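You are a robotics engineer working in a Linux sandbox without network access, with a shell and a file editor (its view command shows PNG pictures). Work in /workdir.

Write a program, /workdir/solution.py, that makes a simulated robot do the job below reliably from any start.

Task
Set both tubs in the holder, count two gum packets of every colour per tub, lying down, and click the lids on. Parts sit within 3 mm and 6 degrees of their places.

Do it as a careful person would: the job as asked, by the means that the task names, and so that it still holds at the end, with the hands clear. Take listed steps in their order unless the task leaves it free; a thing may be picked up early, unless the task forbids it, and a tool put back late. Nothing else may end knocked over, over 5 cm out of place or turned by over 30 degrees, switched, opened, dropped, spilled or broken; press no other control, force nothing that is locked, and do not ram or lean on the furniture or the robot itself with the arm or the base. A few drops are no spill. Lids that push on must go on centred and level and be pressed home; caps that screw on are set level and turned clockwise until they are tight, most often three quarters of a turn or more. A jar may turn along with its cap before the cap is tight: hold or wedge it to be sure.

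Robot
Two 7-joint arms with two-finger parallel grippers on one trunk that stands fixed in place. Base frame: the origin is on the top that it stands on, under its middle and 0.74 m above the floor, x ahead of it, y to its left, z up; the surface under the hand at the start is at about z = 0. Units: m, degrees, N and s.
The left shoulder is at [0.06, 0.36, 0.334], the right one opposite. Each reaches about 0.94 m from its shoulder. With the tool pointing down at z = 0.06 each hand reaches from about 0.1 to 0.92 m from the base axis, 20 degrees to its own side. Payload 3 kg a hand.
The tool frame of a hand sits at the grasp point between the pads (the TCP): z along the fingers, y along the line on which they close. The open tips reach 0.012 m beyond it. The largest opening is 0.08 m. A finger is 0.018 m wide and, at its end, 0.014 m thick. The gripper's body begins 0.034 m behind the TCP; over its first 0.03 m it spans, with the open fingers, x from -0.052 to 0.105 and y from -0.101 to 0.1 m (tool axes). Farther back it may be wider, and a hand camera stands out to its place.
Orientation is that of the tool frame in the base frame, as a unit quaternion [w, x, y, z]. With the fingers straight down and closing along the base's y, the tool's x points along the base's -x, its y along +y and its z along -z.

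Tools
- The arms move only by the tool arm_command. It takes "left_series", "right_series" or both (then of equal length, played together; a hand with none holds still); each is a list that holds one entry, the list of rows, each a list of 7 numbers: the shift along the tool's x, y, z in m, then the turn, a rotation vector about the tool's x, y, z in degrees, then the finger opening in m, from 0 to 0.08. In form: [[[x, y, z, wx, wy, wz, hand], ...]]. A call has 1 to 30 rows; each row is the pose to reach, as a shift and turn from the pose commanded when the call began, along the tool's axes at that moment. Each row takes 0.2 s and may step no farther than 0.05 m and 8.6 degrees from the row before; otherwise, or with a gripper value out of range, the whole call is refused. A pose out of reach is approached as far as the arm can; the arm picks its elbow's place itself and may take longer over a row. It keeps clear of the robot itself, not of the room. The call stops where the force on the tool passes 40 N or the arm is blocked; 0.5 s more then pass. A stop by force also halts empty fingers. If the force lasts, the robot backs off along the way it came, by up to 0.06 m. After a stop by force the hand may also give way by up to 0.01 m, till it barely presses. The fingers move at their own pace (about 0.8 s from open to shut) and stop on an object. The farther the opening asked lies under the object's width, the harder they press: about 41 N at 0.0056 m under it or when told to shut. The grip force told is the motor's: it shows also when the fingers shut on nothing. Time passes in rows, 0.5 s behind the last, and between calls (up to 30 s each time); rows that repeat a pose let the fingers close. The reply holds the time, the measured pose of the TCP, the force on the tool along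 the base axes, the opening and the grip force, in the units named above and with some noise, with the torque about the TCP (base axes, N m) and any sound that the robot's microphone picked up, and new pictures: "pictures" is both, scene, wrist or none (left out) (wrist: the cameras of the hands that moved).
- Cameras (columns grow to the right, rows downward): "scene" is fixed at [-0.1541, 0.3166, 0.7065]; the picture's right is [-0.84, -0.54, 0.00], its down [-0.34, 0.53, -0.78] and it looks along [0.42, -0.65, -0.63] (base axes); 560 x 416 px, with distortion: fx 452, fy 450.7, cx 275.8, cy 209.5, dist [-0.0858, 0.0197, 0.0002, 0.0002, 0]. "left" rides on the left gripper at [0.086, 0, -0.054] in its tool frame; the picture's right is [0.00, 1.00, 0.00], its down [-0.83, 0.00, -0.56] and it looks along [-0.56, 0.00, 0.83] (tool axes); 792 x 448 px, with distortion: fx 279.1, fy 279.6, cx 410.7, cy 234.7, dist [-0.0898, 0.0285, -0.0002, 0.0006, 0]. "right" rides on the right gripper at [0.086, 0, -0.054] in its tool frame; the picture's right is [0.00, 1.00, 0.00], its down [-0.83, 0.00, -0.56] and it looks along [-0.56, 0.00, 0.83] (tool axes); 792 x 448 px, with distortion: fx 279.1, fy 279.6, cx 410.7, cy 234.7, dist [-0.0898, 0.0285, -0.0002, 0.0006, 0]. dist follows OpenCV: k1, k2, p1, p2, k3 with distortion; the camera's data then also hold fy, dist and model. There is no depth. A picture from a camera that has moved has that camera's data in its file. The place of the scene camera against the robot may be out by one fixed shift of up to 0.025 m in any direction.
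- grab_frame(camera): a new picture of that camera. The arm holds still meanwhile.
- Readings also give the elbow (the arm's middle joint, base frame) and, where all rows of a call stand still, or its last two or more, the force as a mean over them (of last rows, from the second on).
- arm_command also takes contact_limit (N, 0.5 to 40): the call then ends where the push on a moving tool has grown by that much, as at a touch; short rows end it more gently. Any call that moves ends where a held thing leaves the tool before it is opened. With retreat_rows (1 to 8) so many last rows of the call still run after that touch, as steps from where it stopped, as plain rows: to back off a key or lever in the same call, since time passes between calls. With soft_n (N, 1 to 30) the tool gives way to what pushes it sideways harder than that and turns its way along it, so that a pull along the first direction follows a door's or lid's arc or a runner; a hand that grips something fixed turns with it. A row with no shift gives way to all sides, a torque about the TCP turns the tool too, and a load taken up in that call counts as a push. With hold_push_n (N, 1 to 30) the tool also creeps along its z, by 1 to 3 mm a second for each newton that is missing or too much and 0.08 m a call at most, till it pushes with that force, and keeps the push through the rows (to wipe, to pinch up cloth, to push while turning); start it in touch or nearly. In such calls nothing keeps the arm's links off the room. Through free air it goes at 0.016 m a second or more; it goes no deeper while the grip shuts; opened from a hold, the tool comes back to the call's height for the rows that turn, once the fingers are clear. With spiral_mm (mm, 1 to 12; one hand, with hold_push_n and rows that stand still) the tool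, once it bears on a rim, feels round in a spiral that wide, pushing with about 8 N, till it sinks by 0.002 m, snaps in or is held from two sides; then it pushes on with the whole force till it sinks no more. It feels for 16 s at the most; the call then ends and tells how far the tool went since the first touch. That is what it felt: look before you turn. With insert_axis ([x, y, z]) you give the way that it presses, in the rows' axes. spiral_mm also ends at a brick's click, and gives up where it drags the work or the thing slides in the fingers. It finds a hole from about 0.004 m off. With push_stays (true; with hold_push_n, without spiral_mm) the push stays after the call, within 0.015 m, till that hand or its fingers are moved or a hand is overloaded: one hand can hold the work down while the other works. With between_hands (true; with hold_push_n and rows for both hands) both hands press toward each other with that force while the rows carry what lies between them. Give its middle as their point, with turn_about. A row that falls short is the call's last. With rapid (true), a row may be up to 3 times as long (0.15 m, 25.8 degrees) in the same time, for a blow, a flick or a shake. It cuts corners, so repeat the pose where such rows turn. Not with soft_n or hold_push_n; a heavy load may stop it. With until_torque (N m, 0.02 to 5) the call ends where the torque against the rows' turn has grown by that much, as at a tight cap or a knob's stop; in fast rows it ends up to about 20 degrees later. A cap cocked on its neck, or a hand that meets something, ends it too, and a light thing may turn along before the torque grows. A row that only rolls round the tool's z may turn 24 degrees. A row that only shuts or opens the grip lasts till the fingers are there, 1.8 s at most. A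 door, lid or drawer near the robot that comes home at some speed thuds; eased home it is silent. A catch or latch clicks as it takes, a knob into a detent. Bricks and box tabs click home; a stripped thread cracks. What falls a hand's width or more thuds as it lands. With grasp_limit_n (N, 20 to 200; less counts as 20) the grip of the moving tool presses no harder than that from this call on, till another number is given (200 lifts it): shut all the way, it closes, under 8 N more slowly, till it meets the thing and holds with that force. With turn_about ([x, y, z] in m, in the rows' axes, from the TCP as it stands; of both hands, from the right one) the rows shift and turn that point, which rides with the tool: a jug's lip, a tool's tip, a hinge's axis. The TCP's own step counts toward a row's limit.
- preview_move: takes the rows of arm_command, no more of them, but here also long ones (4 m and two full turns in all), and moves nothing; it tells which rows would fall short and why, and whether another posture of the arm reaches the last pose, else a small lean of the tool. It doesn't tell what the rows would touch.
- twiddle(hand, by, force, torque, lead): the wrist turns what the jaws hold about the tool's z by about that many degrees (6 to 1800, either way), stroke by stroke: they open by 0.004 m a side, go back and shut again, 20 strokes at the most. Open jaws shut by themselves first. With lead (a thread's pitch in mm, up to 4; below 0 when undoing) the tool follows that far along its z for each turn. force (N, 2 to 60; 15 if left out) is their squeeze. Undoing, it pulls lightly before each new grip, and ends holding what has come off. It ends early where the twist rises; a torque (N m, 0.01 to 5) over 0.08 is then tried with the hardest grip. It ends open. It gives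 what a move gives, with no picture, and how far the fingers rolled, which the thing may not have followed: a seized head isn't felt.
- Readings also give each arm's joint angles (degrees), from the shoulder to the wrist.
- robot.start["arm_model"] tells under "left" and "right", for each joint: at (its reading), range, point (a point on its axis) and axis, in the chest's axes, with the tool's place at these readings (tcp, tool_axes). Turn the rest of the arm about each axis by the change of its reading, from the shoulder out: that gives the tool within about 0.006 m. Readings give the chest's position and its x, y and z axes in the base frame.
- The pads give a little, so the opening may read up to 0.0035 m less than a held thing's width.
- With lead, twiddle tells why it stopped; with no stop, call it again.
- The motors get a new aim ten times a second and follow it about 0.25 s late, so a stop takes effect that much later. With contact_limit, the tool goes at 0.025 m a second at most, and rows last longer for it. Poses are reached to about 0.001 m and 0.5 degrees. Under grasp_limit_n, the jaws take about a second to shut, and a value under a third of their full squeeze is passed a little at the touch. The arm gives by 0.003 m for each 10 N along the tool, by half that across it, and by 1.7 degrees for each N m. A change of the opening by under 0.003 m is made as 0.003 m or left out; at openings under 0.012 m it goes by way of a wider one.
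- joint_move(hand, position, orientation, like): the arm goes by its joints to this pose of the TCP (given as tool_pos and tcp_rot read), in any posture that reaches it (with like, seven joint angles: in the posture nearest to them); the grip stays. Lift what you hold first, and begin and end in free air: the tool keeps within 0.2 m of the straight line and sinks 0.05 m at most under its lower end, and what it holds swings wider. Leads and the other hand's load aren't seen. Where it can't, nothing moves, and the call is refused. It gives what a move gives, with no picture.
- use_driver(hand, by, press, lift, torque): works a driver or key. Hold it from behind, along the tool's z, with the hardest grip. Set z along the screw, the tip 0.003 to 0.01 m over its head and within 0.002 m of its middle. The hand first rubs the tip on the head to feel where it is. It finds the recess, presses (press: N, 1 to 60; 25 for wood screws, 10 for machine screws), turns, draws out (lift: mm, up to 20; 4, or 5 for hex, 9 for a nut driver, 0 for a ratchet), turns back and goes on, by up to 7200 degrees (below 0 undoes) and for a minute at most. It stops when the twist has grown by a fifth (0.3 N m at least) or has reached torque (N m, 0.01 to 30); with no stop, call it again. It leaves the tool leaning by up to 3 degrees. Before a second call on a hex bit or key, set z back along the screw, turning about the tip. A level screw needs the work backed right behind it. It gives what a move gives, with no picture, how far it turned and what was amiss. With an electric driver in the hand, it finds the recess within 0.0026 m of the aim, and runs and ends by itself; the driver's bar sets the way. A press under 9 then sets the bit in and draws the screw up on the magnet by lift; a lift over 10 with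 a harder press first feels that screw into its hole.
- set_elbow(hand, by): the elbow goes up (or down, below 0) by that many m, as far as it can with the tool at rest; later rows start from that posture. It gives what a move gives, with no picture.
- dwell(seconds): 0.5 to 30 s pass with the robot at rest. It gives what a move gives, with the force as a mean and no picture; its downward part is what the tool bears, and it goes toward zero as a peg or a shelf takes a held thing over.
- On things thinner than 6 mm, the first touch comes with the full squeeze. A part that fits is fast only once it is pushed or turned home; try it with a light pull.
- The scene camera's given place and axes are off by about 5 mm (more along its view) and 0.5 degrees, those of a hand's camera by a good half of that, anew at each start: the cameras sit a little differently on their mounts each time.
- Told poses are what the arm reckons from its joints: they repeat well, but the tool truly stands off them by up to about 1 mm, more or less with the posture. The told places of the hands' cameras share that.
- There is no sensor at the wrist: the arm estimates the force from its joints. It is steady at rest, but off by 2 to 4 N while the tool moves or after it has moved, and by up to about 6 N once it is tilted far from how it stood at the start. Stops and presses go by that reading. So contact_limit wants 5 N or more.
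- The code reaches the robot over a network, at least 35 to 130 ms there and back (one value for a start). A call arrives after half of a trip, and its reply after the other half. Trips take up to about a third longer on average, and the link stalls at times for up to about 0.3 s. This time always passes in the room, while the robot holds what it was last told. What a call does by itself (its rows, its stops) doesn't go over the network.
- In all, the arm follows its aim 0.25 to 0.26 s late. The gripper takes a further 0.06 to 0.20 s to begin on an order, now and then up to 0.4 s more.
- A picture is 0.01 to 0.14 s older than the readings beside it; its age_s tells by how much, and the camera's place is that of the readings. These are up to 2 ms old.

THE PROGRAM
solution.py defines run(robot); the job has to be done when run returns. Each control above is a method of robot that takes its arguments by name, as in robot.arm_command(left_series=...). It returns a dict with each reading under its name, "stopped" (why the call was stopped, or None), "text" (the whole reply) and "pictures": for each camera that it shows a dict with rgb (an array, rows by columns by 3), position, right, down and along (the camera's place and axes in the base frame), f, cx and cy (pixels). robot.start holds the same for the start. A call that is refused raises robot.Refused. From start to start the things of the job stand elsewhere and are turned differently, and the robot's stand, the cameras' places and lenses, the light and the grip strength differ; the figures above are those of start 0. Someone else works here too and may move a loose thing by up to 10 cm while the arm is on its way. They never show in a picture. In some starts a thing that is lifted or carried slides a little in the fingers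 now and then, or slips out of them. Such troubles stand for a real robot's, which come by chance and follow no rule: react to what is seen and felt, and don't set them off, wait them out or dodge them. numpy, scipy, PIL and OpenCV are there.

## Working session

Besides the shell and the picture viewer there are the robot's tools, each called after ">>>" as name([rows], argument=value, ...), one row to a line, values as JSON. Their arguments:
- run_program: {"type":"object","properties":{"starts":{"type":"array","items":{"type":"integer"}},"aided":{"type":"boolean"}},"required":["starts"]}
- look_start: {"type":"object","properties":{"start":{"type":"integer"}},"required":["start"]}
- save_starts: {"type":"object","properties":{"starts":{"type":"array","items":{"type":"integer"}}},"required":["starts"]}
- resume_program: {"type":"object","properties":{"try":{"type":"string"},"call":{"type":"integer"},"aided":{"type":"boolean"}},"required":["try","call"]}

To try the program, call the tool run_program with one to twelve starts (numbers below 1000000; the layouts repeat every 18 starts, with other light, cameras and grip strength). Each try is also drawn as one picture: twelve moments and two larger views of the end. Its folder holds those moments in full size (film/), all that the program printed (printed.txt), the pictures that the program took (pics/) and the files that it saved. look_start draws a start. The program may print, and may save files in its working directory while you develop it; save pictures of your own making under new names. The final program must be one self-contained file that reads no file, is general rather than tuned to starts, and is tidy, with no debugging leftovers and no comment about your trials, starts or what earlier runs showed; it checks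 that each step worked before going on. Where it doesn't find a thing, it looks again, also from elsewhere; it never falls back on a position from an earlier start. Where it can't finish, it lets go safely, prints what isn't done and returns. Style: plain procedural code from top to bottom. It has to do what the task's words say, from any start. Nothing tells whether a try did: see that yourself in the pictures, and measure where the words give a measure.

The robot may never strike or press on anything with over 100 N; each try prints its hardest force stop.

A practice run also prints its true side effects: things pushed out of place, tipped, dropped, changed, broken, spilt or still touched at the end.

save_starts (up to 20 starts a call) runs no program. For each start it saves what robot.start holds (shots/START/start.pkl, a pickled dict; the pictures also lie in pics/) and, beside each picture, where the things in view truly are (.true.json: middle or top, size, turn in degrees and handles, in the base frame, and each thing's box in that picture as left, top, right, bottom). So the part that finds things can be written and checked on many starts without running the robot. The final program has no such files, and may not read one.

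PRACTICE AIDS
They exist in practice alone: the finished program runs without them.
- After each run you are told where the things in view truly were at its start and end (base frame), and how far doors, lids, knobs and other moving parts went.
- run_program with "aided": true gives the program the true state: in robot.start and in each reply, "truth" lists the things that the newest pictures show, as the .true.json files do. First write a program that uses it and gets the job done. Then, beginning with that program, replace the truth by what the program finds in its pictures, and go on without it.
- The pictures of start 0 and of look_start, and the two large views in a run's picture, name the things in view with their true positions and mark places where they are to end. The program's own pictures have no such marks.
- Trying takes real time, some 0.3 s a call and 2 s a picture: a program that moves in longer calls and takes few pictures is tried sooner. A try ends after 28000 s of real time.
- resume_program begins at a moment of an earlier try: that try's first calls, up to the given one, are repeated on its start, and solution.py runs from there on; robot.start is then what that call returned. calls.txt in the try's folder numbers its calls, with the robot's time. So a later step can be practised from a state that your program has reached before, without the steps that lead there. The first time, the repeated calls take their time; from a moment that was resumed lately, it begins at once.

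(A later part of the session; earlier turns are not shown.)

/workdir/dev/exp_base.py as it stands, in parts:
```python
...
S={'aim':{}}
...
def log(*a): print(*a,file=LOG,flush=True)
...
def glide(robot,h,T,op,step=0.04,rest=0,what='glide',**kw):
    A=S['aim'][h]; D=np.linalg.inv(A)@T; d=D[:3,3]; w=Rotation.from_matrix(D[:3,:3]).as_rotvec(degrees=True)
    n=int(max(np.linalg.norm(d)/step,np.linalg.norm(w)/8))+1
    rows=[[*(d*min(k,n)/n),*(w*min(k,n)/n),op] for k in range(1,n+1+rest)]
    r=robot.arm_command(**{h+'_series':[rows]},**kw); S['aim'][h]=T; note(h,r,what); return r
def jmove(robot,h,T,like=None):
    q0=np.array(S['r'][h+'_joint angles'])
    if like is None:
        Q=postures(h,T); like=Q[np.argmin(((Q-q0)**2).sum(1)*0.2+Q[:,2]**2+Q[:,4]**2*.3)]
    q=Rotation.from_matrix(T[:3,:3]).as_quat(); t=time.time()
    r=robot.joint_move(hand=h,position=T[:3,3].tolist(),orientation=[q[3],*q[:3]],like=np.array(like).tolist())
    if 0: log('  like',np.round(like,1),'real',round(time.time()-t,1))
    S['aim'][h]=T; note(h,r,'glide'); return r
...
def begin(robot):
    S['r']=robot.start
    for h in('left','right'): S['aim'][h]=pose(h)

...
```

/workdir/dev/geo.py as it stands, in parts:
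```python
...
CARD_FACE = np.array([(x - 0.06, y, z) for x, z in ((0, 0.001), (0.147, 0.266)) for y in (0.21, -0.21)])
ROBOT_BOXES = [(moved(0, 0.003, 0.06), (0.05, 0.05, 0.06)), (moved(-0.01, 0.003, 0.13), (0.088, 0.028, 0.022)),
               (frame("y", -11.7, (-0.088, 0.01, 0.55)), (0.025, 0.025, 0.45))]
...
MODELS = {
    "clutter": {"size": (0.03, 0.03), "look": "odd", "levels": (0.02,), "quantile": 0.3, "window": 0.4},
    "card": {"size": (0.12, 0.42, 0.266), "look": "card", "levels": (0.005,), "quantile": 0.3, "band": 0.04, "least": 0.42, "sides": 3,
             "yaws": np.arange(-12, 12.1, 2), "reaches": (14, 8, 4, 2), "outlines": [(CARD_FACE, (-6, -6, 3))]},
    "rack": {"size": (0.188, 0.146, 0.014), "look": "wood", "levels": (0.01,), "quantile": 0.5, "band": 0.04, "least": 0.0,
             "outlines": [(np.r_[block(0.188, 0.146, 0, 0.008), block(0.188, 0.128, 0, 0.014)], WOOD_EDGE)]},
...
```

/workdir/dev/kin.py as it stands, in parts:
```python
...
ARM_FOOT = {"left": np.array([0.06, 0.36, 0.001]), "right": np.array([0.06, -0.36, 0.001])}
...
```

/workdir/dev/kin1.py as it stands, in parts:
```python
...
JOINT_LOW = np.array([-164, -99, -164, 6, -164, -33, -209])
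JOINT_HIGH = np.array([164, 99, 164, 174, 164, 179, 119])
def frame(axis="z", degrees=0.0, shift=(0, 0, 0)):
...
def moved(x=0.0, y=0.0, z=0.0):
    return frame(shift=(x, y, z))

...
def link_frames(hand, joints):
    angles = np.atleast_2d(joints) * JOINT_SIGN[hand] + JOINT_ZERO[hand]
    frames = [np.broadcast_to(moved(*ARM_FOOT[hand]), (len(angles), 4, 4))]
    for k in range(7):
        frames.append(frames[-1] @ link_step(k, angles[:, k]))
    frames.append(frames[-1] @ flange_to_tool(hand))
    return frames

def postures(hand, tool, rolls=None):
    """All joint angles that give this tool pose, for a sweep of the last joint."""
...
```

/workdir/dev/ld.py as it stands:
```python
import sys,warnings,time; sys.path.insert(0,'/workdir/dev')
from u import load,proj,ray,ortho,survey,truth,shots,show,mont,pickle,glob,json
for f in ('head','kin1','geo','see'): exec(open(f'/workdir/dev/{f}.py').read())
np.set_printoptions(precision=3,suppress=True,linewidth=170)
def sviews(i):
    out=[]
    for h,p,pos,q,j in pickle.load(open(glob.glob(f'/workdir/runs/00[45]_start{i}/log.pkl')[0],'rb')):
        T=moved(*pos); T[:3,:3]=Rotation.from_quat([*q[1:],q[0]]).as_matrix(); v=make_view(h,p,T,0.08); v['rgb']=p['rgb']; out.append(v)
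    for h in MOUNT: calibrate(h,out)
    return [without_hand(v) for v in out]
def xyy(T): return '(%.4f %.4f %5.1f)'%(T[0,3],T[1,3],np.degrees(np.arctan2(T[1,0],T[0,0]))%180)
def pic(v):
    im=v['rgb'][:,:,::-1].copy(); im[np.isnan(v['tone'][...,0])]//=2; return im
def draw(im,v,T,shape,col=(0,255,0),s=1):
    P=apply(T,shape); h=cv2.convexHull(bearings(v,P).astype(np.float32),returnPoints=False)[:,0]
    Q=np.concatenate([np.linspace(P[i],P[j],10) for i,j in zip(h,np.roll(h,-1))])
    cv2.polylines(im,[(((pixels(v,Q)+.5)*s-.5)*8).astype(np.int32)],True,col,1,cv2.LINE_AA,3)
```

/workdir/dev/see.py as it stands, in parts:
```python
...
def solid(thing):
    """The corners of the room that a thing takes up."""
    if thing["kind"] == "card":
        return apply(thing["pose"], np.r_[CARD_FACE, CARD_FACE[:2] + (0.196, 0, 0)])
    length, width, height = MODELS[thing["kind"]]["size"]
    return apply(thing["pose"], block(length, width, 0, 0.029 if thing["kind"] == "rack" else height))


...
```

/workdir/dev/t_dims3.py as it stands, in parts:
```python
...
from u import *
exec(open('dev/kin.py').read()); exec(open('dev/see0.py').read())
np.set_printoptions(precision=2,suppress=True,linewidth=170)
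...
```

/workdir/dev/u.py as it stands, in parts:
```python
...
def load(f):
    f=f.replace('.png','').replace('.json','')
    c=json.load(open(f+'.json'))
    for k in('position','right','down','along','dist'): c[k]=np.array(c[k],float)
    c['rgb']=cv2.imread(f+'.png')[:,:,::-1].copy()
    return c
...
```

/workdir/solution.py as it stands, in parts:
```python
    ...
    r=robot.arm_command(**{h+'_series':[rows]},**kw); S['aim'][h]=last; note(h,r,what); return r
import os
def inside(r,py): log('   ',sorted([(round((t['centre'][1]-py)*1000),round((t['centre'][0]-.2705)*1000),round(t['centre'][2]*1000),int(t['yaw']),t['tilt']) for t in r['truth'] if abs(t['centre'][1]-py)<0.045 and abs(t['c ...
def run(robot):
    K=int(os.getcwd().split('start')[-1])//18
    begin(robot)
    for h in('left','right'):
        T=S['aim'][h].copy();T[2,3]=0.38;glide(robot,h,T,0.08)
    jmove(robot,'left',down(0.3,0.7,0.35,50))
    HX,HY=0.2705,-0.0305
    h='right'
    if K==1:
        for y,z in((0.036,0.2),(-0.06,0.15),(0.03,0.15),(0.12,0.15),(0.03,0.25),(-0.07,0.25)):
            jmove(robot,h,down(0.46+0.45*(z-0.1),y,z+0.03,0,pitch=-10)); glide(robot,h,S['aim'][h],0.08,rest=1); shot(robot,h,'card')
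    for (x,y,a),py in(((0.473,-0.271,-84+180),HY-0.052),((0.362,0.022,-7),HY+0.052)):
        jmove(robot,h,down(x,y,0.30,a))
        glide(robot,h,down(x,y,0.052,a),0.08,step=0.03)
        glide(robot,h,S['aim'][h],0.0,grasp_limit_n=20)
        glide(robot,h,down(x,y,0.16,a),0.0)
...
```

View /workdir/v/b.png

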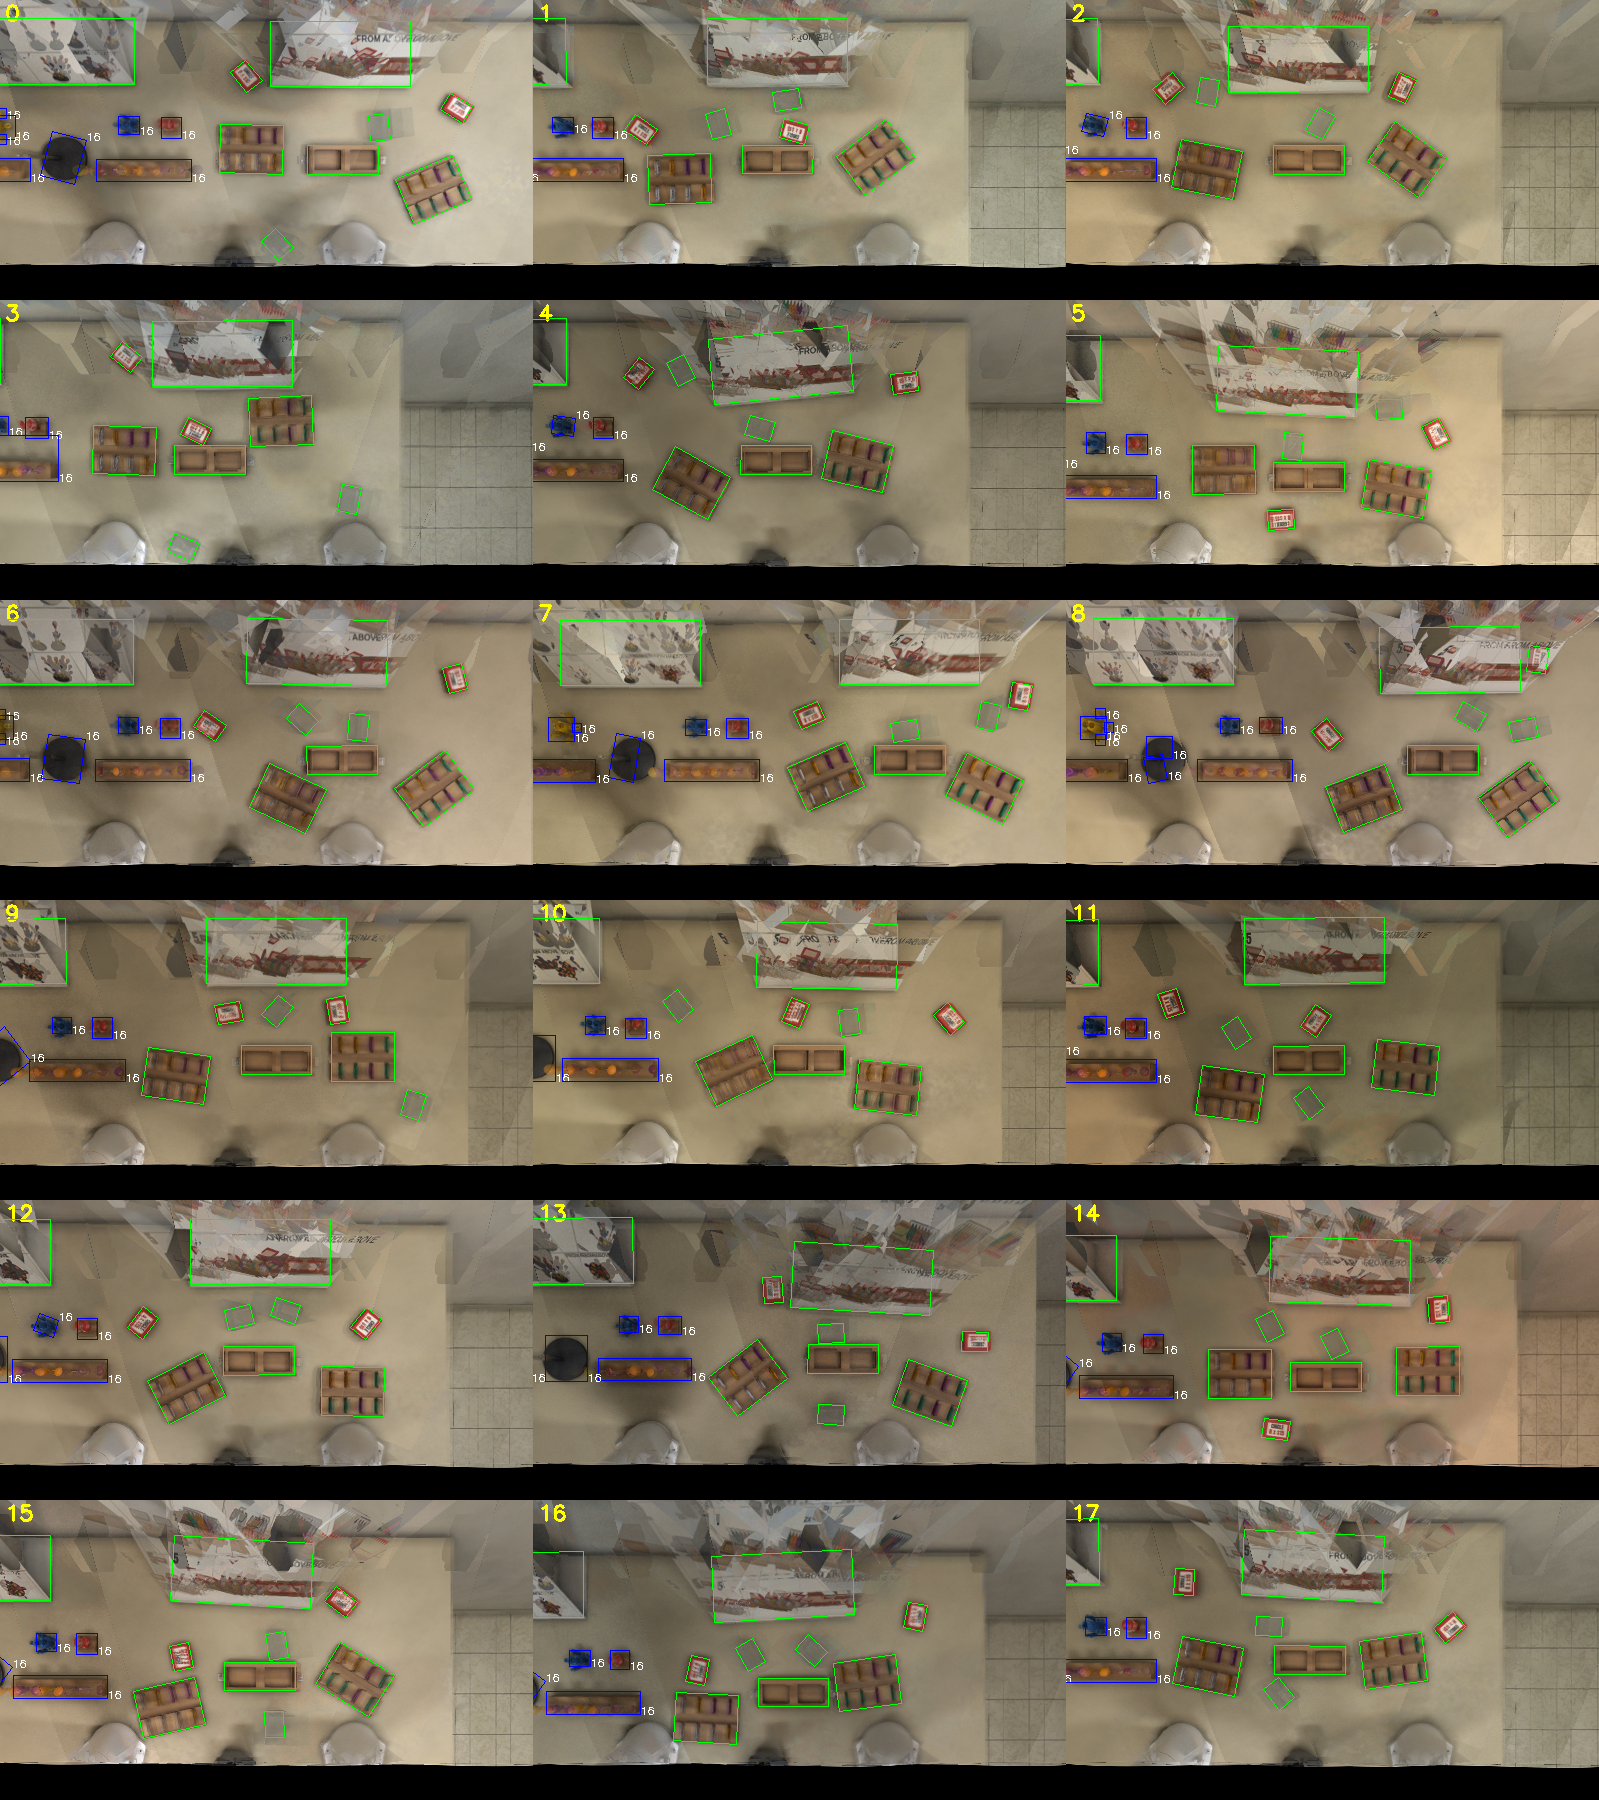

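```bash
cd /workdir && cat > dev/plan.py <<'E'


# ---------------------------------------------------------------- keeping clear

ARM_BALLS = np.array([  # link, middle in its frame, radius
    (1, 0, -0.06, 0, 0.065), (1, 0, -0.02, -0.07, 0.06), (2, 0, 0, 0.06, 0.065), (2, 0, -0.07, 0.03, 0.06), (2, 0, -0.15, 0, 0.06),
    (3, 0, 0, -0.08, 0.06), (3, 0.04, 0.03, -0.03, 0.06), (3, 0.0825, 0.055, 0, 0.06),
    (4, 0, 0, 0.055, 0.06), (4, -0.04, 0.04, 0.03, 0.06), (4, -0.0825, 0.09, 0, 0.06),
    (5, 0, 0, -0.23, 0.06), (5, 0, 0.04, -0.17, 0.05), (5, 0, 0.07, -0.11, 0.04), (5, 0, 0.08, -0.055, 0.045), (5, 0, 0.075, 0, 0.055),
    (6, 0, 0, 0, 0.055), (6, 0.045, 0, 0, 0.05), (6, 0.088, 0.035, 0, 0.05), (6, 0.088, -0.02, 0, 0.05), (7, 0, 0, 0.075, 0.047)])
HAND_BALLS = np.array([(x, y, -0.046, 0.012) for x in (-0.011, 0.011) for y in np.linspace(-0.09, 0.09, 15)]
                      + [(0, y, z, 0.033) for z in (-0.075, -0.115) for y in np.linspace(-0.07, 0.07, 6)]
                      + [(0.087, 0, -0.056, 0.021), (0.066, 0, -0.08, 0.014), (0.046, 0, -0.1, 0.014)])
FINGER_BALLS = np.array([(x, y, z, r) for x in (-0.003, 0.003) for y, z, r in ((0.007, 0.005, 0.007), (0.009, -0.008, 0.009), (0.013, -0.023, 0.012))])
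SELF_MARGIN = 0.025


def box_of(thing):
    if thing["kind"] == "card":
        return thing["pose"] @ moved(*CARD_FACE[0] * (1, 0, 0)) @ frame("y", 29) @ moved(0.073, 0, 0.152), np.array([0.075, 0.212, 0.154])
    size = np.array(MODELS[thing["kind"]]["size"])
    return thing["pose"] @ moved(z=size[2] / 2), size / 2


def obstacles(*ignored):
    return CELL["fixed"] + [box_of(thing) for thing in CELL["things"] if not any(thing is other for other in ignored)]


def gaps(middles, radii, boxes):
    """The least distance from each set of balls to the boxes."""
    least = np.ones(middles.shape[:-2])
    low, high = middles.reshape(-1, 3).min(0), middles.reshape(-1, 3).max(0)
    for pose, half in boxes:
        extent = abs(pose[:3, :3]) @ half + radii.max() + 0.05
        if (pose[:3, 3] + extent > low).all() and (pose[:3, 3] - extent < high).all():
            beyond = abs((middles - pose[:3, 3]) @ pose[:3, :3]) - half
            distance = np.sqrt((beyond.clip(0) ** 2).sum(-1)) + beyond.max(-1).clip(None, 0)
            least = np.minimum(least, (distance - radii).min(-1))
    return least


def tool_balls(tools, opening, load=None):
    fingers = [(FINGER_BALLS + (0, opening / 2, 0, 0)) * (1, side, 1, 1) for side in (1, -1)]
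    carried = [np.c_[solid({**load, "pose": load["grip"]}), np.zeros(8)]] if load else []
    balls = np.concatenate([HAND_BALLS, *fingers, *carried])
    return balls[:, :3] @ tools[:, :3, :3].transpose(0, 2, 1) + tools[:, None, :3, 3], balls[:, 3]


def arm_balls(frames):
    return np.stack([frames[int(link)][:, :3] @ (x, y, z, 1) for link, x, y, z, _ in ARM_BALLS], 1), ARM_BALLS[:, 4]


def tool_room(tools, opening, boxes, load=None):
    middles, radii = tool_balls(np.array(tools), opening, load)
    body = (middles[:, :len(HAND_BALLS), 2] - HAND_BALLS[:, 3]).min(1)
    return np.minimum.reduce([gaps(middles, radii, boxes), gaps(middles, radii, ROBOT_BOXES) - SELF_MARGIN, body])


def arm_room(hand, joints, opening, boxes, other_joints):
    """How far each posture keeps the links from the room, and the forearm and hand from the robot."""
    frames, other_frames = link_frames(hand, joints), link_frames(OTHER[hand], other_joints)
    middles, radii = arm_balls(frames)
    link = ARM_BALLS[:, 0]
    hand_middles, hand_radii = (part[..., 30:, :] if part.ndim > 1 else part[30:] for part in tool_balls(frames[-1], opening))
    outer, outer_radii = np.concatenate([middles[:, link >= 3], hand_middles], 1), np.r_[radii[link >= 3], hand_radii]
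    other, other_radii = arm_balls(other_frames)
    other_hand, other_hand_radii = tool_balls(other_frames[-1], 0.08)
    other, other_radii = np.concatenate([other, other_hand[:, 30:]], 1), np.r_[other_radii, other_hand_radii[30:]]

    def between(a, a_radii, b, b_radii):
        return (np.linalg.norm(a[:, :, None] - b[:, None], axis=-1) - a_radii[:, None] - b_radii).min((1, 2))

    wrist = np.sum(np.isin(link, (3, 4))) + 3
    own = between(outer[:, wrist:], outer_radii[wrist:], middles[:, link <= 2], radii[link <= 2])
    robot = np.minimum.reduce([own + 0.01, between(outer, outer_radii, other, other_radii), gaps(outer, outer_radii, ROBOT_BOXES)])
    room = np.minimum(gaps(middles[:, link >= 3], radii[link >= 3], boxes), (middles[..., 2] - radii).min(1))
    return np.minimum(robot - SELF_MARGIN, room - 0.01)


def strain(joints):
    """How awkward a posture is: near the joints' ends, or with the elbow swung out."""
    slack = np.minimum(joints - JOINT_LOW, JOINT_HIGH - joints)
    return (((12 - slack).clip(0) / 5) ** 2).sum(-1) + ((joints[..., [0, 2, 4]] / (130, 70, 60)) ** 2).sum(-1)


def nearest_posture(hand, tool, joints):
    options = postures(hand, tool, joints[6] + np.arange(-40, 40.1, 0.5))
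    if len(options) == 0:
        return None
    return options[np.argmin((((options - joints) / 30) ** 2).sum(1) + strain(options))]


def best_posture(hand, tools, opening, boxes):
    """The posture at the first of these poses from which the arm follows them most easily, and its cost."""
    options = postures(hand, tools[-1])
    options = options[np.argsort(strain(options))[:60:2]]
    if len(options) == 0:
        return None, np.inf
    parked = PARKED[OTHER[hand]]
    costs = strain(options) + squeeze(arm_room(hand, options, opening, boxes, parked))
    for last in options[np.argsort(costs)[:3]]:
        first = nearest_posture(hand, tools[0], last)
        if first is not None and abs(first - last).max() < 50:
            both = np.array([first, last])
            cost = strain(both).mean() + squeeze(arm_room(hand, both, opening, boxes, parked).min())
            if np.isfinite(cost):
                return first, cost
    return None, np.inf


def squeeze(room):
    """The cost of having only so much room."""
    return np.where(room < 0.002, np.inf, 6 * (1 - room / 0.016).clip(0) ** 2)
E
cat >> dev/geo.py <<'E'
OTHER = {"left": "right", "right": "left"}
PARKED = {"left": np.array([-80.0, -17, 0, 138, 0, 59, -60]), "right": np.array([-80.0, -17, 0, 138, 0, 59, -60])}
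CELL = {}
MODELS["packet"] = {"size": (0.046, 0.008, 0.021)}
def down(pose, z, turn=0.0, pitch=0.0, roll=0.0, x=0.0, y=0.0):
    """A tool pose with the fingers pointing down at a place given in the pose's frame."""
    return pose @ frame("z", turn, (x, y, z)) @ frame("y", 180 + pitch) @ frame("x", roll)
E
sed -i "s/('head','kin1','geo','see')/('head','kin1','geo','see','plan')/" dev/ld.py
cat > dev/t4.py <<'E'
exec(open('/workdir/dev/ld.py').read())
for h in PARKED: print(link_frames(h,PARKED[h])[-1][0,:3,3])
def best(thing,z,op,variants,ign=()):
    out={}
    for h in('right','left'):
        b=(np.inf,)
        for pen,kw in sorted(variants,key=lambda v:v[0]):
            if pen>b[0]: break
            kw=dict(kw); o=kw.pop('op',op); zz=z+kw.pop('dz',0)
            for turn in(0,180):
                T=down(thing['pose'],zz,turn,**kw); Ts=[moved(z=d)@T for d in np.linspace(0.14-T[2,3],0,5)]
                B=obstacles(thing,*ign); room=tool_room(Ts,o,B).min(); c=pen+squeeze(room)
                if c<b[0]:
                    q,c2=best_posture(h,Ts,o,B)
                    if c+c2<b[0]: b=(float(c+c2),round(room*1000),turn,dict(kw,op=o),q)
        out[h]=b
    return out
def say(name,o,lim=2.5):
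    if min(b[0] for b in o.values())>lim: print('   ',name,{h[0]:(round(b[0],1),*b[1:4]) for h,b in o.items()})
for i in map(int,sys.argv[1:]):
    things,cl=pickle.load(open(f'v/w{i}.pkl','rb')); t0=time.time()
    wall=max(solid(t)[:,0].max() for t in things if t['kind']=='card')
    CELL.update(things=things,fixed=cl+[(moved(wall+0.1,0,0.5),np.array([0.1,2,1]))])
    K=lambda k:[t for t in things if t['kind']==k]
    for r in K('rack'): things+=[{'kind':'packet','pose':r['pose']@frame('z',90,(x,y,0.0085))} for x in(-.069,-.023,.023,.069) for y in(-.039,.039)]
    print(i,'wall %.3f'%wall)
    for t in K('tub'): say('tub '+xyy(t['pose']),best(t,0.052,0.08,[(abs(p)/10+abs(x)*100+(o<.08)*.5,dict(pitch=p,x=x,op=o)) for p in(0,10,-10,20,-20) for x in(0,.012,-.012) for o in (.08,.07)]))
    for t,s in zip(K('tub'),(1,-1)): t['pose']=K('holder')[0]['pose']@moved(s*0.052,0,0.008)
    for t in K('tub'):
        o=best(t,0.052,0.08,[(0,{})],K('holder')); o2=best({**t,'pose':t['pose']@frame('z',90)},0.04,0.012,[(0,{})],K('tub')+K('holder'))
        print('    seat',[round(b[0],1) for b in (*o.values(),*o2.values())],end='')
    print()
    for t in K('packet'): say('pack '+xyy(t['pose']),best(t,0.0255,0.028,[(abs(p)/6+abs(r)/5,dict(pitch=p,roll=r)) for p in(0,10,-10) for r in(0,6,-6,11,-11)],K('rack')),3.5)
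    things[:]=[t for t in things if t['kind']!='packet']
    for t in K('lid'): say('lid '+xyy(t['pose']),best(t,0.016,0.08,[(abs(p)/10+abs(x)*100+(o<.08)*.5,dict(pitch=p,x=x,op=o)) for p in(0,10,-10,20,-20) for x in(0,.012,-.012) for o in (.08,.07)]))
E
time python3 dev/t4.py $(seq 0 17)
```

```text
[0.137 0.799 0.326]
[ 0.137 -0.799  0.326]
0 wall 0.744
    tub (0.0668 -0.1313  42.4) {'r': (inf,), 'l': (inf,)}
    seat [8.5, 0.3, 8.6, 0.3]    seat [8.5, 0.2, 8.4, 0.2]
    pack (0.1673 -0.5526  23.4) {'r': (10.4, 11, 0, {'pitch': 0, 'roll': -11, 'op': 0.028}), 'l': (inf,)}
    pack (0.2389 -0.5216  23.4) {'r': (7.4, 14, 180, {'pitch': 0, 'roll': -6, 'op': 0.028}), 'l': (inf,)}
    pack (0.1856 -0.5948  23.4) {'r': (6.2, 12, 0, {'pitch': 0, 'roll': -6, 'op': 0.028}), 'l': (inf,)}
    pack (0.2571 -0.5638  23.4) {'r': (4.8, 11, 0, {'pitch': 0, 'roll': -11, 'op': 0.028}), 'l': (inf,)}
    lid (0.5702 -0.0391  38.8) {'r': (inf,), 'l': (inf,)}
1 wall 0.746
    tub (0.4991 -0.0615  99.6) {'r': (8.0, 2, 180, {'pitch': 20, 'x': -0.012, 'op': 0.08}), 'l': (7.9, 2, 0, {'pitch': -20, 'x': -0.012, 'op': 0.08})}
    seat [0.1, 0.2, 0.1, 0.2]    seat [0.2, 0.1, 0.2, 0.1]
    pack (0.2219 0.3273   1.9) {'r': (11.4, 10, 180, {'pitch': -10, 'roll': 11, 'op': 0.028}), 'l': (11.7, 11, 180, {'pitch': 0, 'roll': 11, 'op': 0.028})}
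    pack (0.2998 0.3300   1.9) {'r': (6.9, 6, 0, {'pitch': 10, 'roll': -11, 'op': 0.028}), 'l': (11.7, 6, 0, {'pitch': 10, 'roll': -11, 'op': 0.028})}
    pack (0.2235 0.2814   1.9) {'r': (4.4, 12, 180, {'pitch': -10, 'roll': 6, 'op': 0.028}), 'l': (9.6, 12, 180, {'pitch': 0, 'roll': -6, 'op': 0.028})}
    lid (0.4055 -0.0843  73.6) {'r': (inf,), 'l': (inf,)}
    lid (0.4112 0.3761  55.0) {'r': (7.5, 3, 180, {'pitch': 20, 'x': -0.012, 'op': 0.08}), 'l': (inf,)}
2 wall 0.745
    seat [0.1, 0.2, 0.1, 0.2]    seat [0.2, 0.1, 0.2, 0.1]
    pack (0.2490 -0.3564 144.5) {'r': (11.7, 14, 0, {'pitch': -10, 'roll': 11, 'op': 0.028}), 'l': (3.6, 12, 0, {'pitch': -10, 'roll': -6, 'op': 0.028})}
    pack (0.2576 0.3072 168.7) {'r': (4.0, 13, 180, {'pitch': 10, 'roll': 0, 'op': 0.028}), 'l': (9.1, 12, 0, {'pitch': 0, 'roll': 6, 'op': 0.028})}
    pack (0.2666 0.3523 168.7) {'r': (inf,), 'l': (inf,)}
    lid (0.5354 -0.3090 155.9) {'r': (3.8, 11, 0, {'pitch': 20, 'x': 0.012, 'op': 0.08}), 'l': (inf,)}
3 wall 0.745
    tub (0.2016 -0.3496 169.4) {'r': (inf,), 'l': (4.1, 36, 180, {'pitch': -20, 'x': 0.012, 'op': 0.08})}
    tub (0.0578 0.1505  67.8) {'r': (6.7, 15, 180, {'pitch': -10, 'x': 0, 'op': 0.08}), 'l': (10.3, 21, 180, {'pitch': -10, 'x': -0.012, 'op': 0.08})}
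    seat [0.1, 0.1, 0.2, 0.1]    seat [0.2, 0.3, 0.2, 0.3]
    pack (0.3117 0.3971 178.4) {'r': (9.5, 11, 180, {'pitch': 0, 'roll': 11, 'op': 0.028}), 'l': (7.0, 13, 0, {'pitch': 10, 'roll': 0, 'op': 0.028})}
    pack (0.3104 0.3511 178.4) {'r': (5.9, 12, 0, {'pitch': 10, 'roll': -6, 'op': 0.028}), 'l': (7.2, 13, 180, {'pitch': -10, 'roll': 0, 'op': 0.028})}
    lid (0.4051 0.1117  65.2) {'r': (inf,), 'l': (inf,)}
4 wall 0.744
    tub (0.5880 0.2557  28.5) {'r': (inf,), 'l': (inf,)}
    seat [0.1, 0.2, 0.1, 0.2]    seat [0.2, 0.1, 0.2, 0.1]
    pack (0.2495 0.3034 151.1) {'r': (4.1, 13, 180, {'pitch': 10, 'roll': 0, 'op': 0.028}), 'l': (8.8, 12, 0, {'pitch': 0, 'roll': 6, 'op': 0.028})}
5 wall 0.694
    seat [0.5, 0.2, 0.4, 0.2]    seat [0.2, 0.2, 0.2, 0.2]
    pack (0.1828 -0.3520 170.3) {'r': (inf,), 'l': (inf,)}
    pack (0.1906 -0.3067 170.3) {'r': (18.0, 11, 0, {'pitch': -10, 'roll': 6, 'op': 0.028}), 'l': (inf,)}
    pack (0.1983 -0.2613 170.3) {'r': (11.7, 12, 0, {'pitch': -10, 'roll': 6, 'op': 0.028}), 'l': (inf,)}
    pack (0.2060 -0.2160 170.3) {'r': (8.8, 10, 0, {'pitch': 0, 'roll': 6, 'op': 0.028}), 'l': (4.9, 8, 180, {'pitch': 10, 'roll': -6, 'op': 0.028})}
    lid (0.1412 0.0540  93.7) {'r': (inf,), 'l': (inf,)}
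6 wall 0.745
    seat [8.5, 0.3, 8.6, 0.3]    seat [8.5, 0.2, 8.3, 0.2]
    pack (0.1606 -0.5717  36.8) {'r': (7.5, 13, 180, {'pitch': 0, 'roll': -6, 'op': 0.028}), 'l': (inf,)}
    pack (0.2231 -0.5250  36.8) {'r': (9.4, 11, 180, {'pitch': 0, 'roll': 11, 'op': 0.028}), 'l': (inf,)}
    pack (0.1882 -0.6086  36.8) {'r': (5.0, 11, 180, {'pitch': 0, 'roll': 11, 'op': 0.028}), 'l': (inf,)}
    pack (0.2507 -0.5619  36.8) {'r': (5.1, 11, 0, {'pitch': 0, 'roll': -11, 'op': 0.028}), 'l': (inf,)}
    pack (0.2114 -0.2421 155.1) {'r': (11.5, 10, 180, {'pitch': 10, 'roll': -6, 'op': 0.028}), 'l': (7.4, 10, 180, {'pitch': 10, 'roll': 11, 'op': 0.028})}
    pack (0.1406 -0.2093 155.1) {'r': (inf,), 'l': (inf,)}
7 wall 0.743
    seat [5.5, inf, inf, inf]    seat [8.5, 0.3, 8.6, 0.3]
    pack (0.2291 -0.5756 154.0) {'r': (6.8, 9, 180, {'pitch': 10, 'roll': -11, 'op': 0.028}), 'l': (inf,)}
8 wall 0.744
    seat [5.3, inf, inf, inf]    seat [8.5, 0.3, 8.6, 0.3]
    pack (0.1930 -0.2711  21.0) {'r': (12.8, 11, 180, {'pitch': 0, 'roll': -11, 'op': 0.028}), 'l': (5.0, 10, 180, {'pitch': -10, 'roll': -11, 'op': 0.028})}
    pack (0.1309 -0.6243  36.2) {'r': (5.7, 14, 180, {'pitch': 0, 'roll': 0, 'op': 0.028}), 'l': (inf,)}
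    pack (0.1939 -0.5783  36.2) {'r': (7.1, 11, 0, {'pitch': 0, 'roll': -11, 'op': 0.028}), 'l': (inf,)}
    lid (0.6212 -0.7148 171.4) {'r': (inf,), 'l': (inf,)}
9 wall 0.745
    tub (0.1848 -0.5396 164.0) {'r': (7.6, 43, 180, {'pitch': -20, 'x': 0, 'op': 0.08}), 'l': (inf,)}
    seat [2.7, 0.2, 2.4, 0.2]    seat [0.1, 0.2, 0.1, 0.2]
    pack (0.3204 0.2336 171.5) {'r': (7.7, 4, 180, {'pitch': 10, 'roll': -11, 'op': 0.028}), 'l': (8.2, 4, 180, {'pitch': 10, 'roll': -11, 'op': 0.028})}
    pack (0.2433 0.2451 171.5) {'r': (inf,), 'l': (inf,)}
    pack (0.2909 -0.4582   0.1) {'r': (7.2, 13, 0, {'pitch': 10, 'roll': 0, 'op': 0.028}), 'l': (inf,)}
10 wall 0.745
    seat [2.7, 0.2, 2.5, 0.2]    seat [0.1, 0.2, 0.1, 0.2]
    pack (0.2688 -0.4379 173.7) {'r': (8.5, 13, 0, {'pitch': 10, 'roll': 0, 'op': 0.028}), 'l': (inf,)}
    pack (0.1913 -0.4293 173.7) {'r': (14.3, 10, 0, {'pitch': -10, 'roll': -11, 'op': 0.028}), 'l': (inf,)}
    pack (0.1964 -0.3836 173.7) {'r': (16.5, 10, 0, {'pitch': -10, 'roll': -11, 'op': 0.028}), 'l': (inf,)}
    pack (0.2015 -0.3379 173.7) {'r': (15.0, 10, 0, {'pitch': -10, 'roll': 11, 'op': 0.028}), 'l': (inf,)}
    pack (0.2065 -0.2921 173.7) {'r': (12.8, 12, 0, {'pitch': -10, 'roll': 6, 'op': 0.028}), 'l': (7.5, 14, 0, {'pitch': -10, 'roll': -6, 'op': 0.028})}
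    pack (0.2805 0.0170  24.6) {'r': (5.1, 5, 180, {'pitch': 0, 'roll': -11, 'op': 0.028}), 'l': (5.0, 5, 0, {'pitch': 0, 'roll': 11, 'op': 0.028})}
11 wall 0.748
    seat [0.1, 0.2, 0.1, 0.2]    seat [0.2, 0.2, 0.2, 0.2]
    pack (0.2511 -0.3833 173.3) {'r': (8.8, 14, 0, {'pitch': 0, 'roll': 6, 'op': 0.028}), 'l': (3.7, 12, 0, {'pitch': -10, 'roll': -6, 'op': 0.028})}
    pack (0.1879 0.2806 171.8) {'r': (inf,), 'l': (13.5, 14, 0, {'pitch': -10, 'roll': -6, 'op': 0.028})}
    lid (0.4894 0.3845  19.2) {'r': (inf,), 'l': (2.8, 12, 180, {'pitch': -10, 'x': 0.012, 'op': 0.08})}
12 wall 0.743
    seat [0.5, 0.2, 0.5, 0.2]    seat [0.2, 0.2, 0.2, 0.2]
    pack (0.1682 0.1839  27.3) {'r': (3.8, 9, 180, {'pitch': 0, 'roll': 11, 'op': 0.028}), 'l': (inf,)}
    pack (0.1875 -0.2888 179.4) {'r': (14.7, 10, 180, {'pitch': -10, 'roll': 11, 'op': 0.028}), 'l': (inf,)}
    pack (0.1870 -0.3348 179.4) {'r': (19.6, 10, 180, {'pitch': -10, 'roll': 11, 'op': 0.028}), 'l': (inf,)}
    pack (0.1865 -0.3808 179.4) {'r': (20.3, 10, 180, {'pitch': -10, 'roll': -11, 'op': 0.028}), 'l': (inf,)}
    pack (0.1860 -0.4268 179.4) {'r': (15.7, 10, 180, {'pitch': -10, 'roll': -11, 'op': 0.028}), 'l': (inf,)}
    pack (0.2639 -0.4277 179.4) {'r': (8.4, 12, 180, {'pitch': 0, 'roll': -6, 'op': 0.028}), 'l': (5.5, 10, 180, {'pitch': -10, 'roll': -11, 'op': 0.028})}
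13 wall 0.746
    seat [8.6, 0.2, 6.7, 0.2]    seat [2.3, 0.2, 2.1, 0.2]
    pack (0.2352 -0.5692 160.2) {'r': (5.4, 13, 180, {'pitch': 10, 'roll': 0, 'op': 0.028}), 'l': (inf,)}
    pack (0.1618 -0.5428 160.2) {'r': (8.2, 12, 180, {'pitch': 0, 'roll': 6, 'op': 0.028}), 'l': (inf,)}
    pack (0.2508 -0.5259 160.2) {'r': (6.9, 13, 180, {'pitch': 10, 'roll': 0, 'op': 0.028}), 'l': (inf,)}
    pack (0.1774 -0.4995 160.2) {'r': (10.0, 12, 0, {'pitch': 0, 'roll': -6, 'op': 0.028}), 'l': (inf,)}
    pack (0.2663 -0.4826 160.2) {'r': (7.8, 13, 0, {'pitch': 10, 'roll': 0, 'op': 0.028}), 'l': (inf,)}
    pack (0.1929 -0.4562 160.2) {'r': (12.3, 11, 0, {'pitch': 0, 'roll': 11, 'op': 0.028}), 'l': (inf,)}
    pack (0.2819 -0.4393 160.2) {'r': (8.0, 13, 0, {'pitch': 10, 'roll': 0, 'op': 0.028}), 'l': (5.5, 10, 180, {'pitch': 0, 'roll': 11, 'op': 0.028})}
    pack (0.2085 -0.4129 160.2) {'r': (12.5, 14, 0, {'pitch': 0, 'roll': -11, 'op': 0.028}), 'l': (inf,)}
    lid (0.5292 -0.0196   4.1) {'r': (inf,), 'l': (inf,)}
14 wall 0.693
    seat [3.4, 0.2, inf, 0.2]    seat [0.2, 0.2, 0.2, 0.2]
    pack (0.2474 -0.4095   0.5) {'r': (8.8, 12, 180, {'pitch': 0, 'roll': -6, 'op': 0.028}), 'l': (7.6, 13, 180, {'pitch': -10, 'roll': 0, 'op': 0.028})}
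    pack (0.2477 -0.4555   0.5) {'r': (8.2, 12, 180, {'pitch': 0, 'roll': -6, 'op': 0.028}), 'l': (inf,)}
    pack (0.3257 -0.4549   0.5) {'r': (4.1, 13, 0, {'pitch': 10, 'roll': 0, 'op': 0.028}), 'l': (inf,)}
    lid (0.1118 0.0702  82.4) {'r': (10.7, 5, 180, {'pitch': -20, 'x': 0.012, 'op': 0.07}), 'l': (inf,)}
15 wall 0.694
    seat [3.4, 0.2, 2.9, 0.2]    seat [0.2, 0.2, 0.2, 0.2]
    pack (0.2580 -0.4439 148.5) {'r': (8.6, 14, 0, {'pitch': 0, 'roll': 6, 'op': 0.028}), 'l': (inf,)}
    pack (0.1915 -0.4032 148.5) {'r': (inf,), 'l': (inf,)}
    pack (0.2155 -0.3640 148.5) {'r': (16.1, 6, 0, {'pitch': -10, 'roll': 6, 'op': 0.028}), 'l': (9.1, 10, 0, {'pitch': -10, 'roll': -11, 'op': 0.028})}
    pack (0.2395 -0.3247 148.5) {'r': (11.7, 12, 0, {'pitch': -10, 'roll': 6, 'op': 0.028}), 'l': (3.5, 13, 0, {'pitch': -10, 'roll': 0, 'op': 0.028})}
    pack (0.1226 0.2514  12.9) {'r': (inf,), 'l': (inf,)}
    pack (0.1986 0.2688  12.9) {'r': (inf,), 'l': (21.3, 2, 0, {'pitch': 10, 'roll': 0, 'op': 0.028})}
    pack (0.1329 0.2065  12.9) {'r': (inf,), 'l': (inf,)}
16 wall 0.651
    seat [8.6, 0.3, inf, 0.3]    seat [0.2, 0.3, 0.2, 0.3]
    pack (0.2032 -0.2395   7.5) {'r': (inf,), 'l': (10.0, 5, 180, {'pitch': -10, 'roll': 11, 'op': 0.028})}
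    pack (0.2805 -0.2293   7.5) {'r': (8.7, 11, 180, {'pitch': -10, 'roll': 6, 'op': 0.028}), 'l': (3.5, 9, 180, {'pitch': 0, 'roll': 11, 'op': 0.028})}
    pack (0.2092 -0.2851   7.5) {'r': (14.2, 6, 180, {'pitch': 0, 'roll': -6, 'op': 0.028}), 'l': (7.2, 5, 180, {'pitch': -10, 'roll': -6, 'op': 0.028})}
    pack (0.2152 -0.3307   7.5) {'r': (12.6, 11, 180, {'pitch': 0, 'roll': -11, 'op': 0.028}), 'l': (inf,)}
    pack (0.2213 -0.3763   7.5) {'r': (11.4, 14, 180, {'pitch': 0, 'roll': 11, 'op': 0.028}), 'l': (inf,)}
    pack (0.1099 0.2511 176.9) {'r': (inf,), 'l': (inf,)}
    pack (0.1878 0.2470 176.9) {'r': (5.3, 13, 180, {'pitch': -10, 'roll': 0, 'op': 0.028}), 'l': (11.8, 14, 180, {'pitch': -10, 'roll': -6, 'op': 0.028})}
    pack (0.1074 0.2052 176.9) {'r': (inf,), 'l': (inf,)}
    pack (0.1050 0.1592 176.9) {'r': (5.6, 6, 180, {'pitch': -10, 'roll': 0, 'op': 0.028}), 'l': (inf,)}
    pack (0.1025 0.1133 176.9) {'r': (inf,), 'l': (inf,)}
17 wall 0.744
    seat [0.1, 0.2, 0.1, 0.2]    seat [0.2, 0.1, 0.2, 0.2]
    pack (0.2768 0.3487 168.7) {'r': (inf,), 'l': (inf,)}
real	1m19.331s
user	1m12.151s
sys	0m5.921s
```

```bash
cd /workdir && cat > dev/mkq.py <<'E'
exec(open('/workdir/dev/ld.py').read())
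rng=np.random.default_rng(0); Q=[]
while len(Q)<1500:
    h=rng.choice(['left','right']); k=rng.random()
    if k<0.45: c=ARM_FOOT[h][:2]; r=rng.uniform(0.10,0.2)
    elif k<0.8: c=ARM_FOOT[OTHER[h]][:2]; r=rng.uniform(0.10,0.24)
    else: c=np.zeros(2); r=rng.uniform(0.1,0.22)
    a=np.radians(rng.uniform(-90,90)); p=c+r*np.array([np.cos(a),np.sin(a)])
    T=down(moved(*p),rng.choice([0.034,0.034,0.052,0.016,0.13]),rng.uniform(0,360),rng.uniform(-20,20),rng.uniform(-10,10))
    if len(postures(h,T))==0: continue
    m=tool_balls(T[None],0.028); g=gaps(*m,ROBOT_BOXES)[0]
    if -0.02<g<0.06: Q.append((str(h),T.round(5).tolist()))
src=open('dev/kin.py').read()+open('dev/exp_base.py').read()+'\nQ='+repr(Q)+'''
import os
def run(robot):
    K=int(os.getcwd().split('start')[-1])//18
    begin(robot)
    for h in('left','right'):
        T=S['aim'][h].copy();T[2,3]=0.40;glide(robot,h,T,0.028)
    for h in('left','right'):
        q=np.array([-80.0, -17, 0, 138, 0, 59, -60]); jmove(robot,h,link_frames(h,q)[-1][0],q); log(S['r'][h+'_joint angles'],S['r']['t'])
    out=[]
    for h,T in Q[K::3]:
        T=np.array(T); D=np.linalg.inv(S['aim'][h])@T; t=time.time()
        try: r=robot.preview_move(**{h+'_series':[[[*D[:3,3],*Rotation.from_matrix(D[:3,:3]).as_rotvec(degrees=True),0.028]]]})['text']
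        except robot.Refused as e: r='REFUSED '+str(e)
        out.append((h,T,r,time.time()-t)); pickle.dump(out,open('q.pkl','wb'))
        if sum(o[3] for o in out)>500: break
'''
open('solution.py','w').write(src)
E
python3 dev/mkq.py
```

```text
(no output)
```

>>> run_program(starts=[5,23,41])

```text
start 5: the program ran to its end; ended at 37 s after 504 calls; force stops 0; side effects: none; picture: runs/010_start5/film.png
truly, at the start (base frame, m): clear gum tub middle [0.362, 0.022, 0.033], turned -7.0 degrees; thick gum packet middle [0.208, -0.215, 0.019], turned -10.0 degrees; thick gum packet middle [0.2, -0.261, 0.019], turned -10.0 degrees; thick gum packet middle [0.254, 0.156, 0.019], turned 1.0 degrees; thick gum packet middle [0.331, 0.249, 0.019], turned 1.0 degrees; thick gum packet middle [0.331, 0.203, 0.019], turned 1.0 degrees; thick gum packet middle [0.332, 0.157, 0.019], turned 1.0 degrees; thick gum packet middle [0.252, 0.294, 0.019], turned 1.0 degrees; thick gum packet middle [0.253, 0.248, 0.019], turned 1.0 degrees; clear gum tub middle [0.473, -0.271, 0.033], turned -84.0 degrees; thick gum packet middle [0.184, -0.351, 0.019], turned -10.0 degrees; thick gum packet middle [0.261, -0.365, 0.019], turned -10.0 degrees; thick gum packet middle [0.285, -0.229, 0.019], turned -10.0 degrees; thick gum packet middle [0.277, -0.274, 0.019], turned -10.0 degrees; thick gum packet middle [0.192, -0.306, 0.019], turned -10.0 degrees; thick gum packet middle [0.269, -0.319, 0.019], turned -10.0 degrees
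truly, at the end (base frame, m): clear gum tub middle [0.362, 0.022, 0.033], turned -7.0 degrees; thick gum packet middle [0.208, -0.215, 0.019], turned -10.0 degrees; thick gum packet middle [0.2, -0.261, 0.019], turned -10.0 degrees; thick gum packet middle [0.254, 0.156, 0.019], turned 1.0 degrees; thick gum packet middle [0.331, 0.249, 0.019], turned 1.0 degrees; thick gum packet middle [0.331, 0.203, 0.019], turned 1.0 degrees; thick gum packet middle [0.332, 0.157, 0.019], turned 1.0 degrees; thick gum packet middle [0.252, 0.294, 0.019], turned 1.0 degrees; thick gum packet middle [0.253, 0.248, 0.019], turned 1.0 degrees; clear gum tub middle [0.473, -0.271, 0.033], turned -84.0 degrees; thick gum packet middle [0.184, -0.351, 0.019], turned -10.0 degrees; thick gum packet middle [0.261, -0.365, 0.019], turned -10.0 degrees; thick gum packet middle [0.285, -0.229, 0.019], turned -10.0 degrees; thick gum packet middle [0.277, -0.274, 0.019], turned -10.0 degrees; thick gum packet middle [0.192, -0.306, 0.019], turned -10.0 degrees; thick gum packet middle [0.269, -0.319, 0.019], turned -10.0 degrees

start 23: the program ran to its end; ended at 42 s after 504 calls; force stops 0; side effects: none; picture: runs/010_start23/film.png
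truly, at the start (base frame, m): clear gum tub middle [0.362, 0.022, 0.033], turned -7.0 degrees; thick gum packet middle [0.208, -0.215, 0.019], turned -10.0 degrees; thick gum packet middle [0.2, -0.261, 0.019], turned -10.0 degrees; thick gum packet middle [0.254, 0.156, 0.019], turned 1.0 degrees; thick gum packet middle [0.331, 0.249, 0.019], turned 1.0 degrees; thick gum packet middle [0.331, 0.203, 0.019], turned 1.0 degrees; thick gum packet middle [0.332, 0.157, 0.019], turned 1.0 degrees; thick gum packet middle [0.252, 0.294, 0.019], turned 1.0 degrees; thick gum packet middle [0.253, 0.248, 0.019], turned 1.0 degrees; clear gum tub middle [0.473, -0.271, 0.033], turned -84.0 degrees; thick gum packet middle [0.184, -0.351, 0.019], turned -10.0 degrees; thick gum packet middle [0.261, -0.365, 0.019], turned -10.0 degrees; thick gum packet middle [0.285, -0.229, 0.019], turned -10.0 degrees; thick gum packet middle [0.277, -0.274, 0.019], turned -10.0 degrees; thick gum packet middle [0.192, -0.306, 0.019], turned -10.0 degrees; thick gum packet middle [0.269, -0.319, 0.019], turned -10.0 degrees
truly, at the end (base frame, m): clear gum tub middle [0.362, 0.022, 0.033], turned -7.0 degrees; clear gum tub middle [0.473, -0.271, 0.033], turned -84.0 degrees; thick gum packet middle [0.184, -0.351, 0.019], turned -10.0 degrees; thick gum packet middle [0.261, -0.365, 0.019], turned -10.0 degrees; thick gum packet middle [0.285, -0.229, 0.019], turned -10.0 degrees; thick gum packet middle [0.277, -0.274, 0.019], turned -10.0 degrees; thick gum packet middle [0.269, -0.319, 0.019], turned -10.0 degrees; red tub lid middle [0.399, -0.411, 0.008], turned -153.0 degrees; narrow crown middle [0.37, 0.613, 0.021], turned -90.0 degrees

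start 41: the program ran to its end; ended at 33 s after 504 calls; force stops 0; side effects: none; picture: runs/010_start41/film.png
truly, at the start (base frame, m): clear gum tub middle [0.362, 0.022, 0.033], turned -7.0 degrees; thick gum packet middle [0.208, -0.215, 0.019], turned -10.0 degrees; thick gum packet middle [0.2, -0.261, 0.019], turned -10.0 degrees; thick gum packet middle [0.254, 0.156, 0.019], turned 1.0 degrees; thick gum packet middle [0.331, 0.249, 0.019], turned 1.0 degrees; thick gum packet middle [0.331, 0.203, 0.019], turned 1.0 degrees; thick gum packet middle [0.332, 0.157, 0.019], turned 1.0 degrees; thick gum packet middle [0.252, 0.294, 0.019], turned 1.0 degrees; thick gum packet middle [0.253, 0.248, 0.019], turned 1.0 degrees; clear gum tub middle [0.473, -0.271, 0.033], turned -84.0 degrees; thick gum packet middle [0.184, -0.351, 0.019], turned -10.0 degrees; thick gum packet middle [0.261, -0.365, 0.019], turned -10.0 degrees; thick gum packet middle [0.285, -0.229, 0.019], turned -10.0 degrees; thick gum packet middle [0.277, -0.274, 0.019], turned -10.0 degrees; thick gum packet middle [0.192, -0.306, 0.019], turned -10.0 degrees; thick gum packet middle [0.269, -0.319, 0.019], turned -10.0 degrees
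truly, at the end (base frame, m): clear gum tub middle [0.362, 0.022, 0.033], turned -7.0 degrees; thick gum packet middle [0.208, -0.215, 0.019], turned -10.0 degrees; thick gum packet middle [0.2, -0.261, 0.019], turned -10.0 degrees; thick gum packet middle [0.254, 0.156, 0.019], turned 1.0 degrees; thick gum packet middle [0.331, 0.249, 0.019], turned 1.0 degrees; thick gum packet middle [0.331, 0.203, 0.019], turned 1.0 degrees; thick gum packet middle [0.332, 0.157, 0.019], turned 1.0 degrees; thick gum packet middle [0.252, 0.294, 0.019], turned 1.0 degrees; thick gum packet middle [0.253, 0.248, 0.019], turned 1.0 degrees; clear gum tub middle [0.473, -0.271, 0.033], turned -84.0 degrees; thick gum packet middle [0.184, -0.351, 0.019], turned -10.0 degrees; thick gum packet middle [0.261, -0.365, 0.019], turned -10.0 degrees; thick gum packet middle [0.285, -0.229, 0.019], turned -10.0 degrees; thick gum packet middle [0.277, -0.274, 0.019], turned -10.0 degrees; thick gum packet middle [0.192, -0.306, 0.019], turned -10.0 degrees; thick gum packet middle [0.269, -0.319, 0.019], turned -10.0 degrees
```

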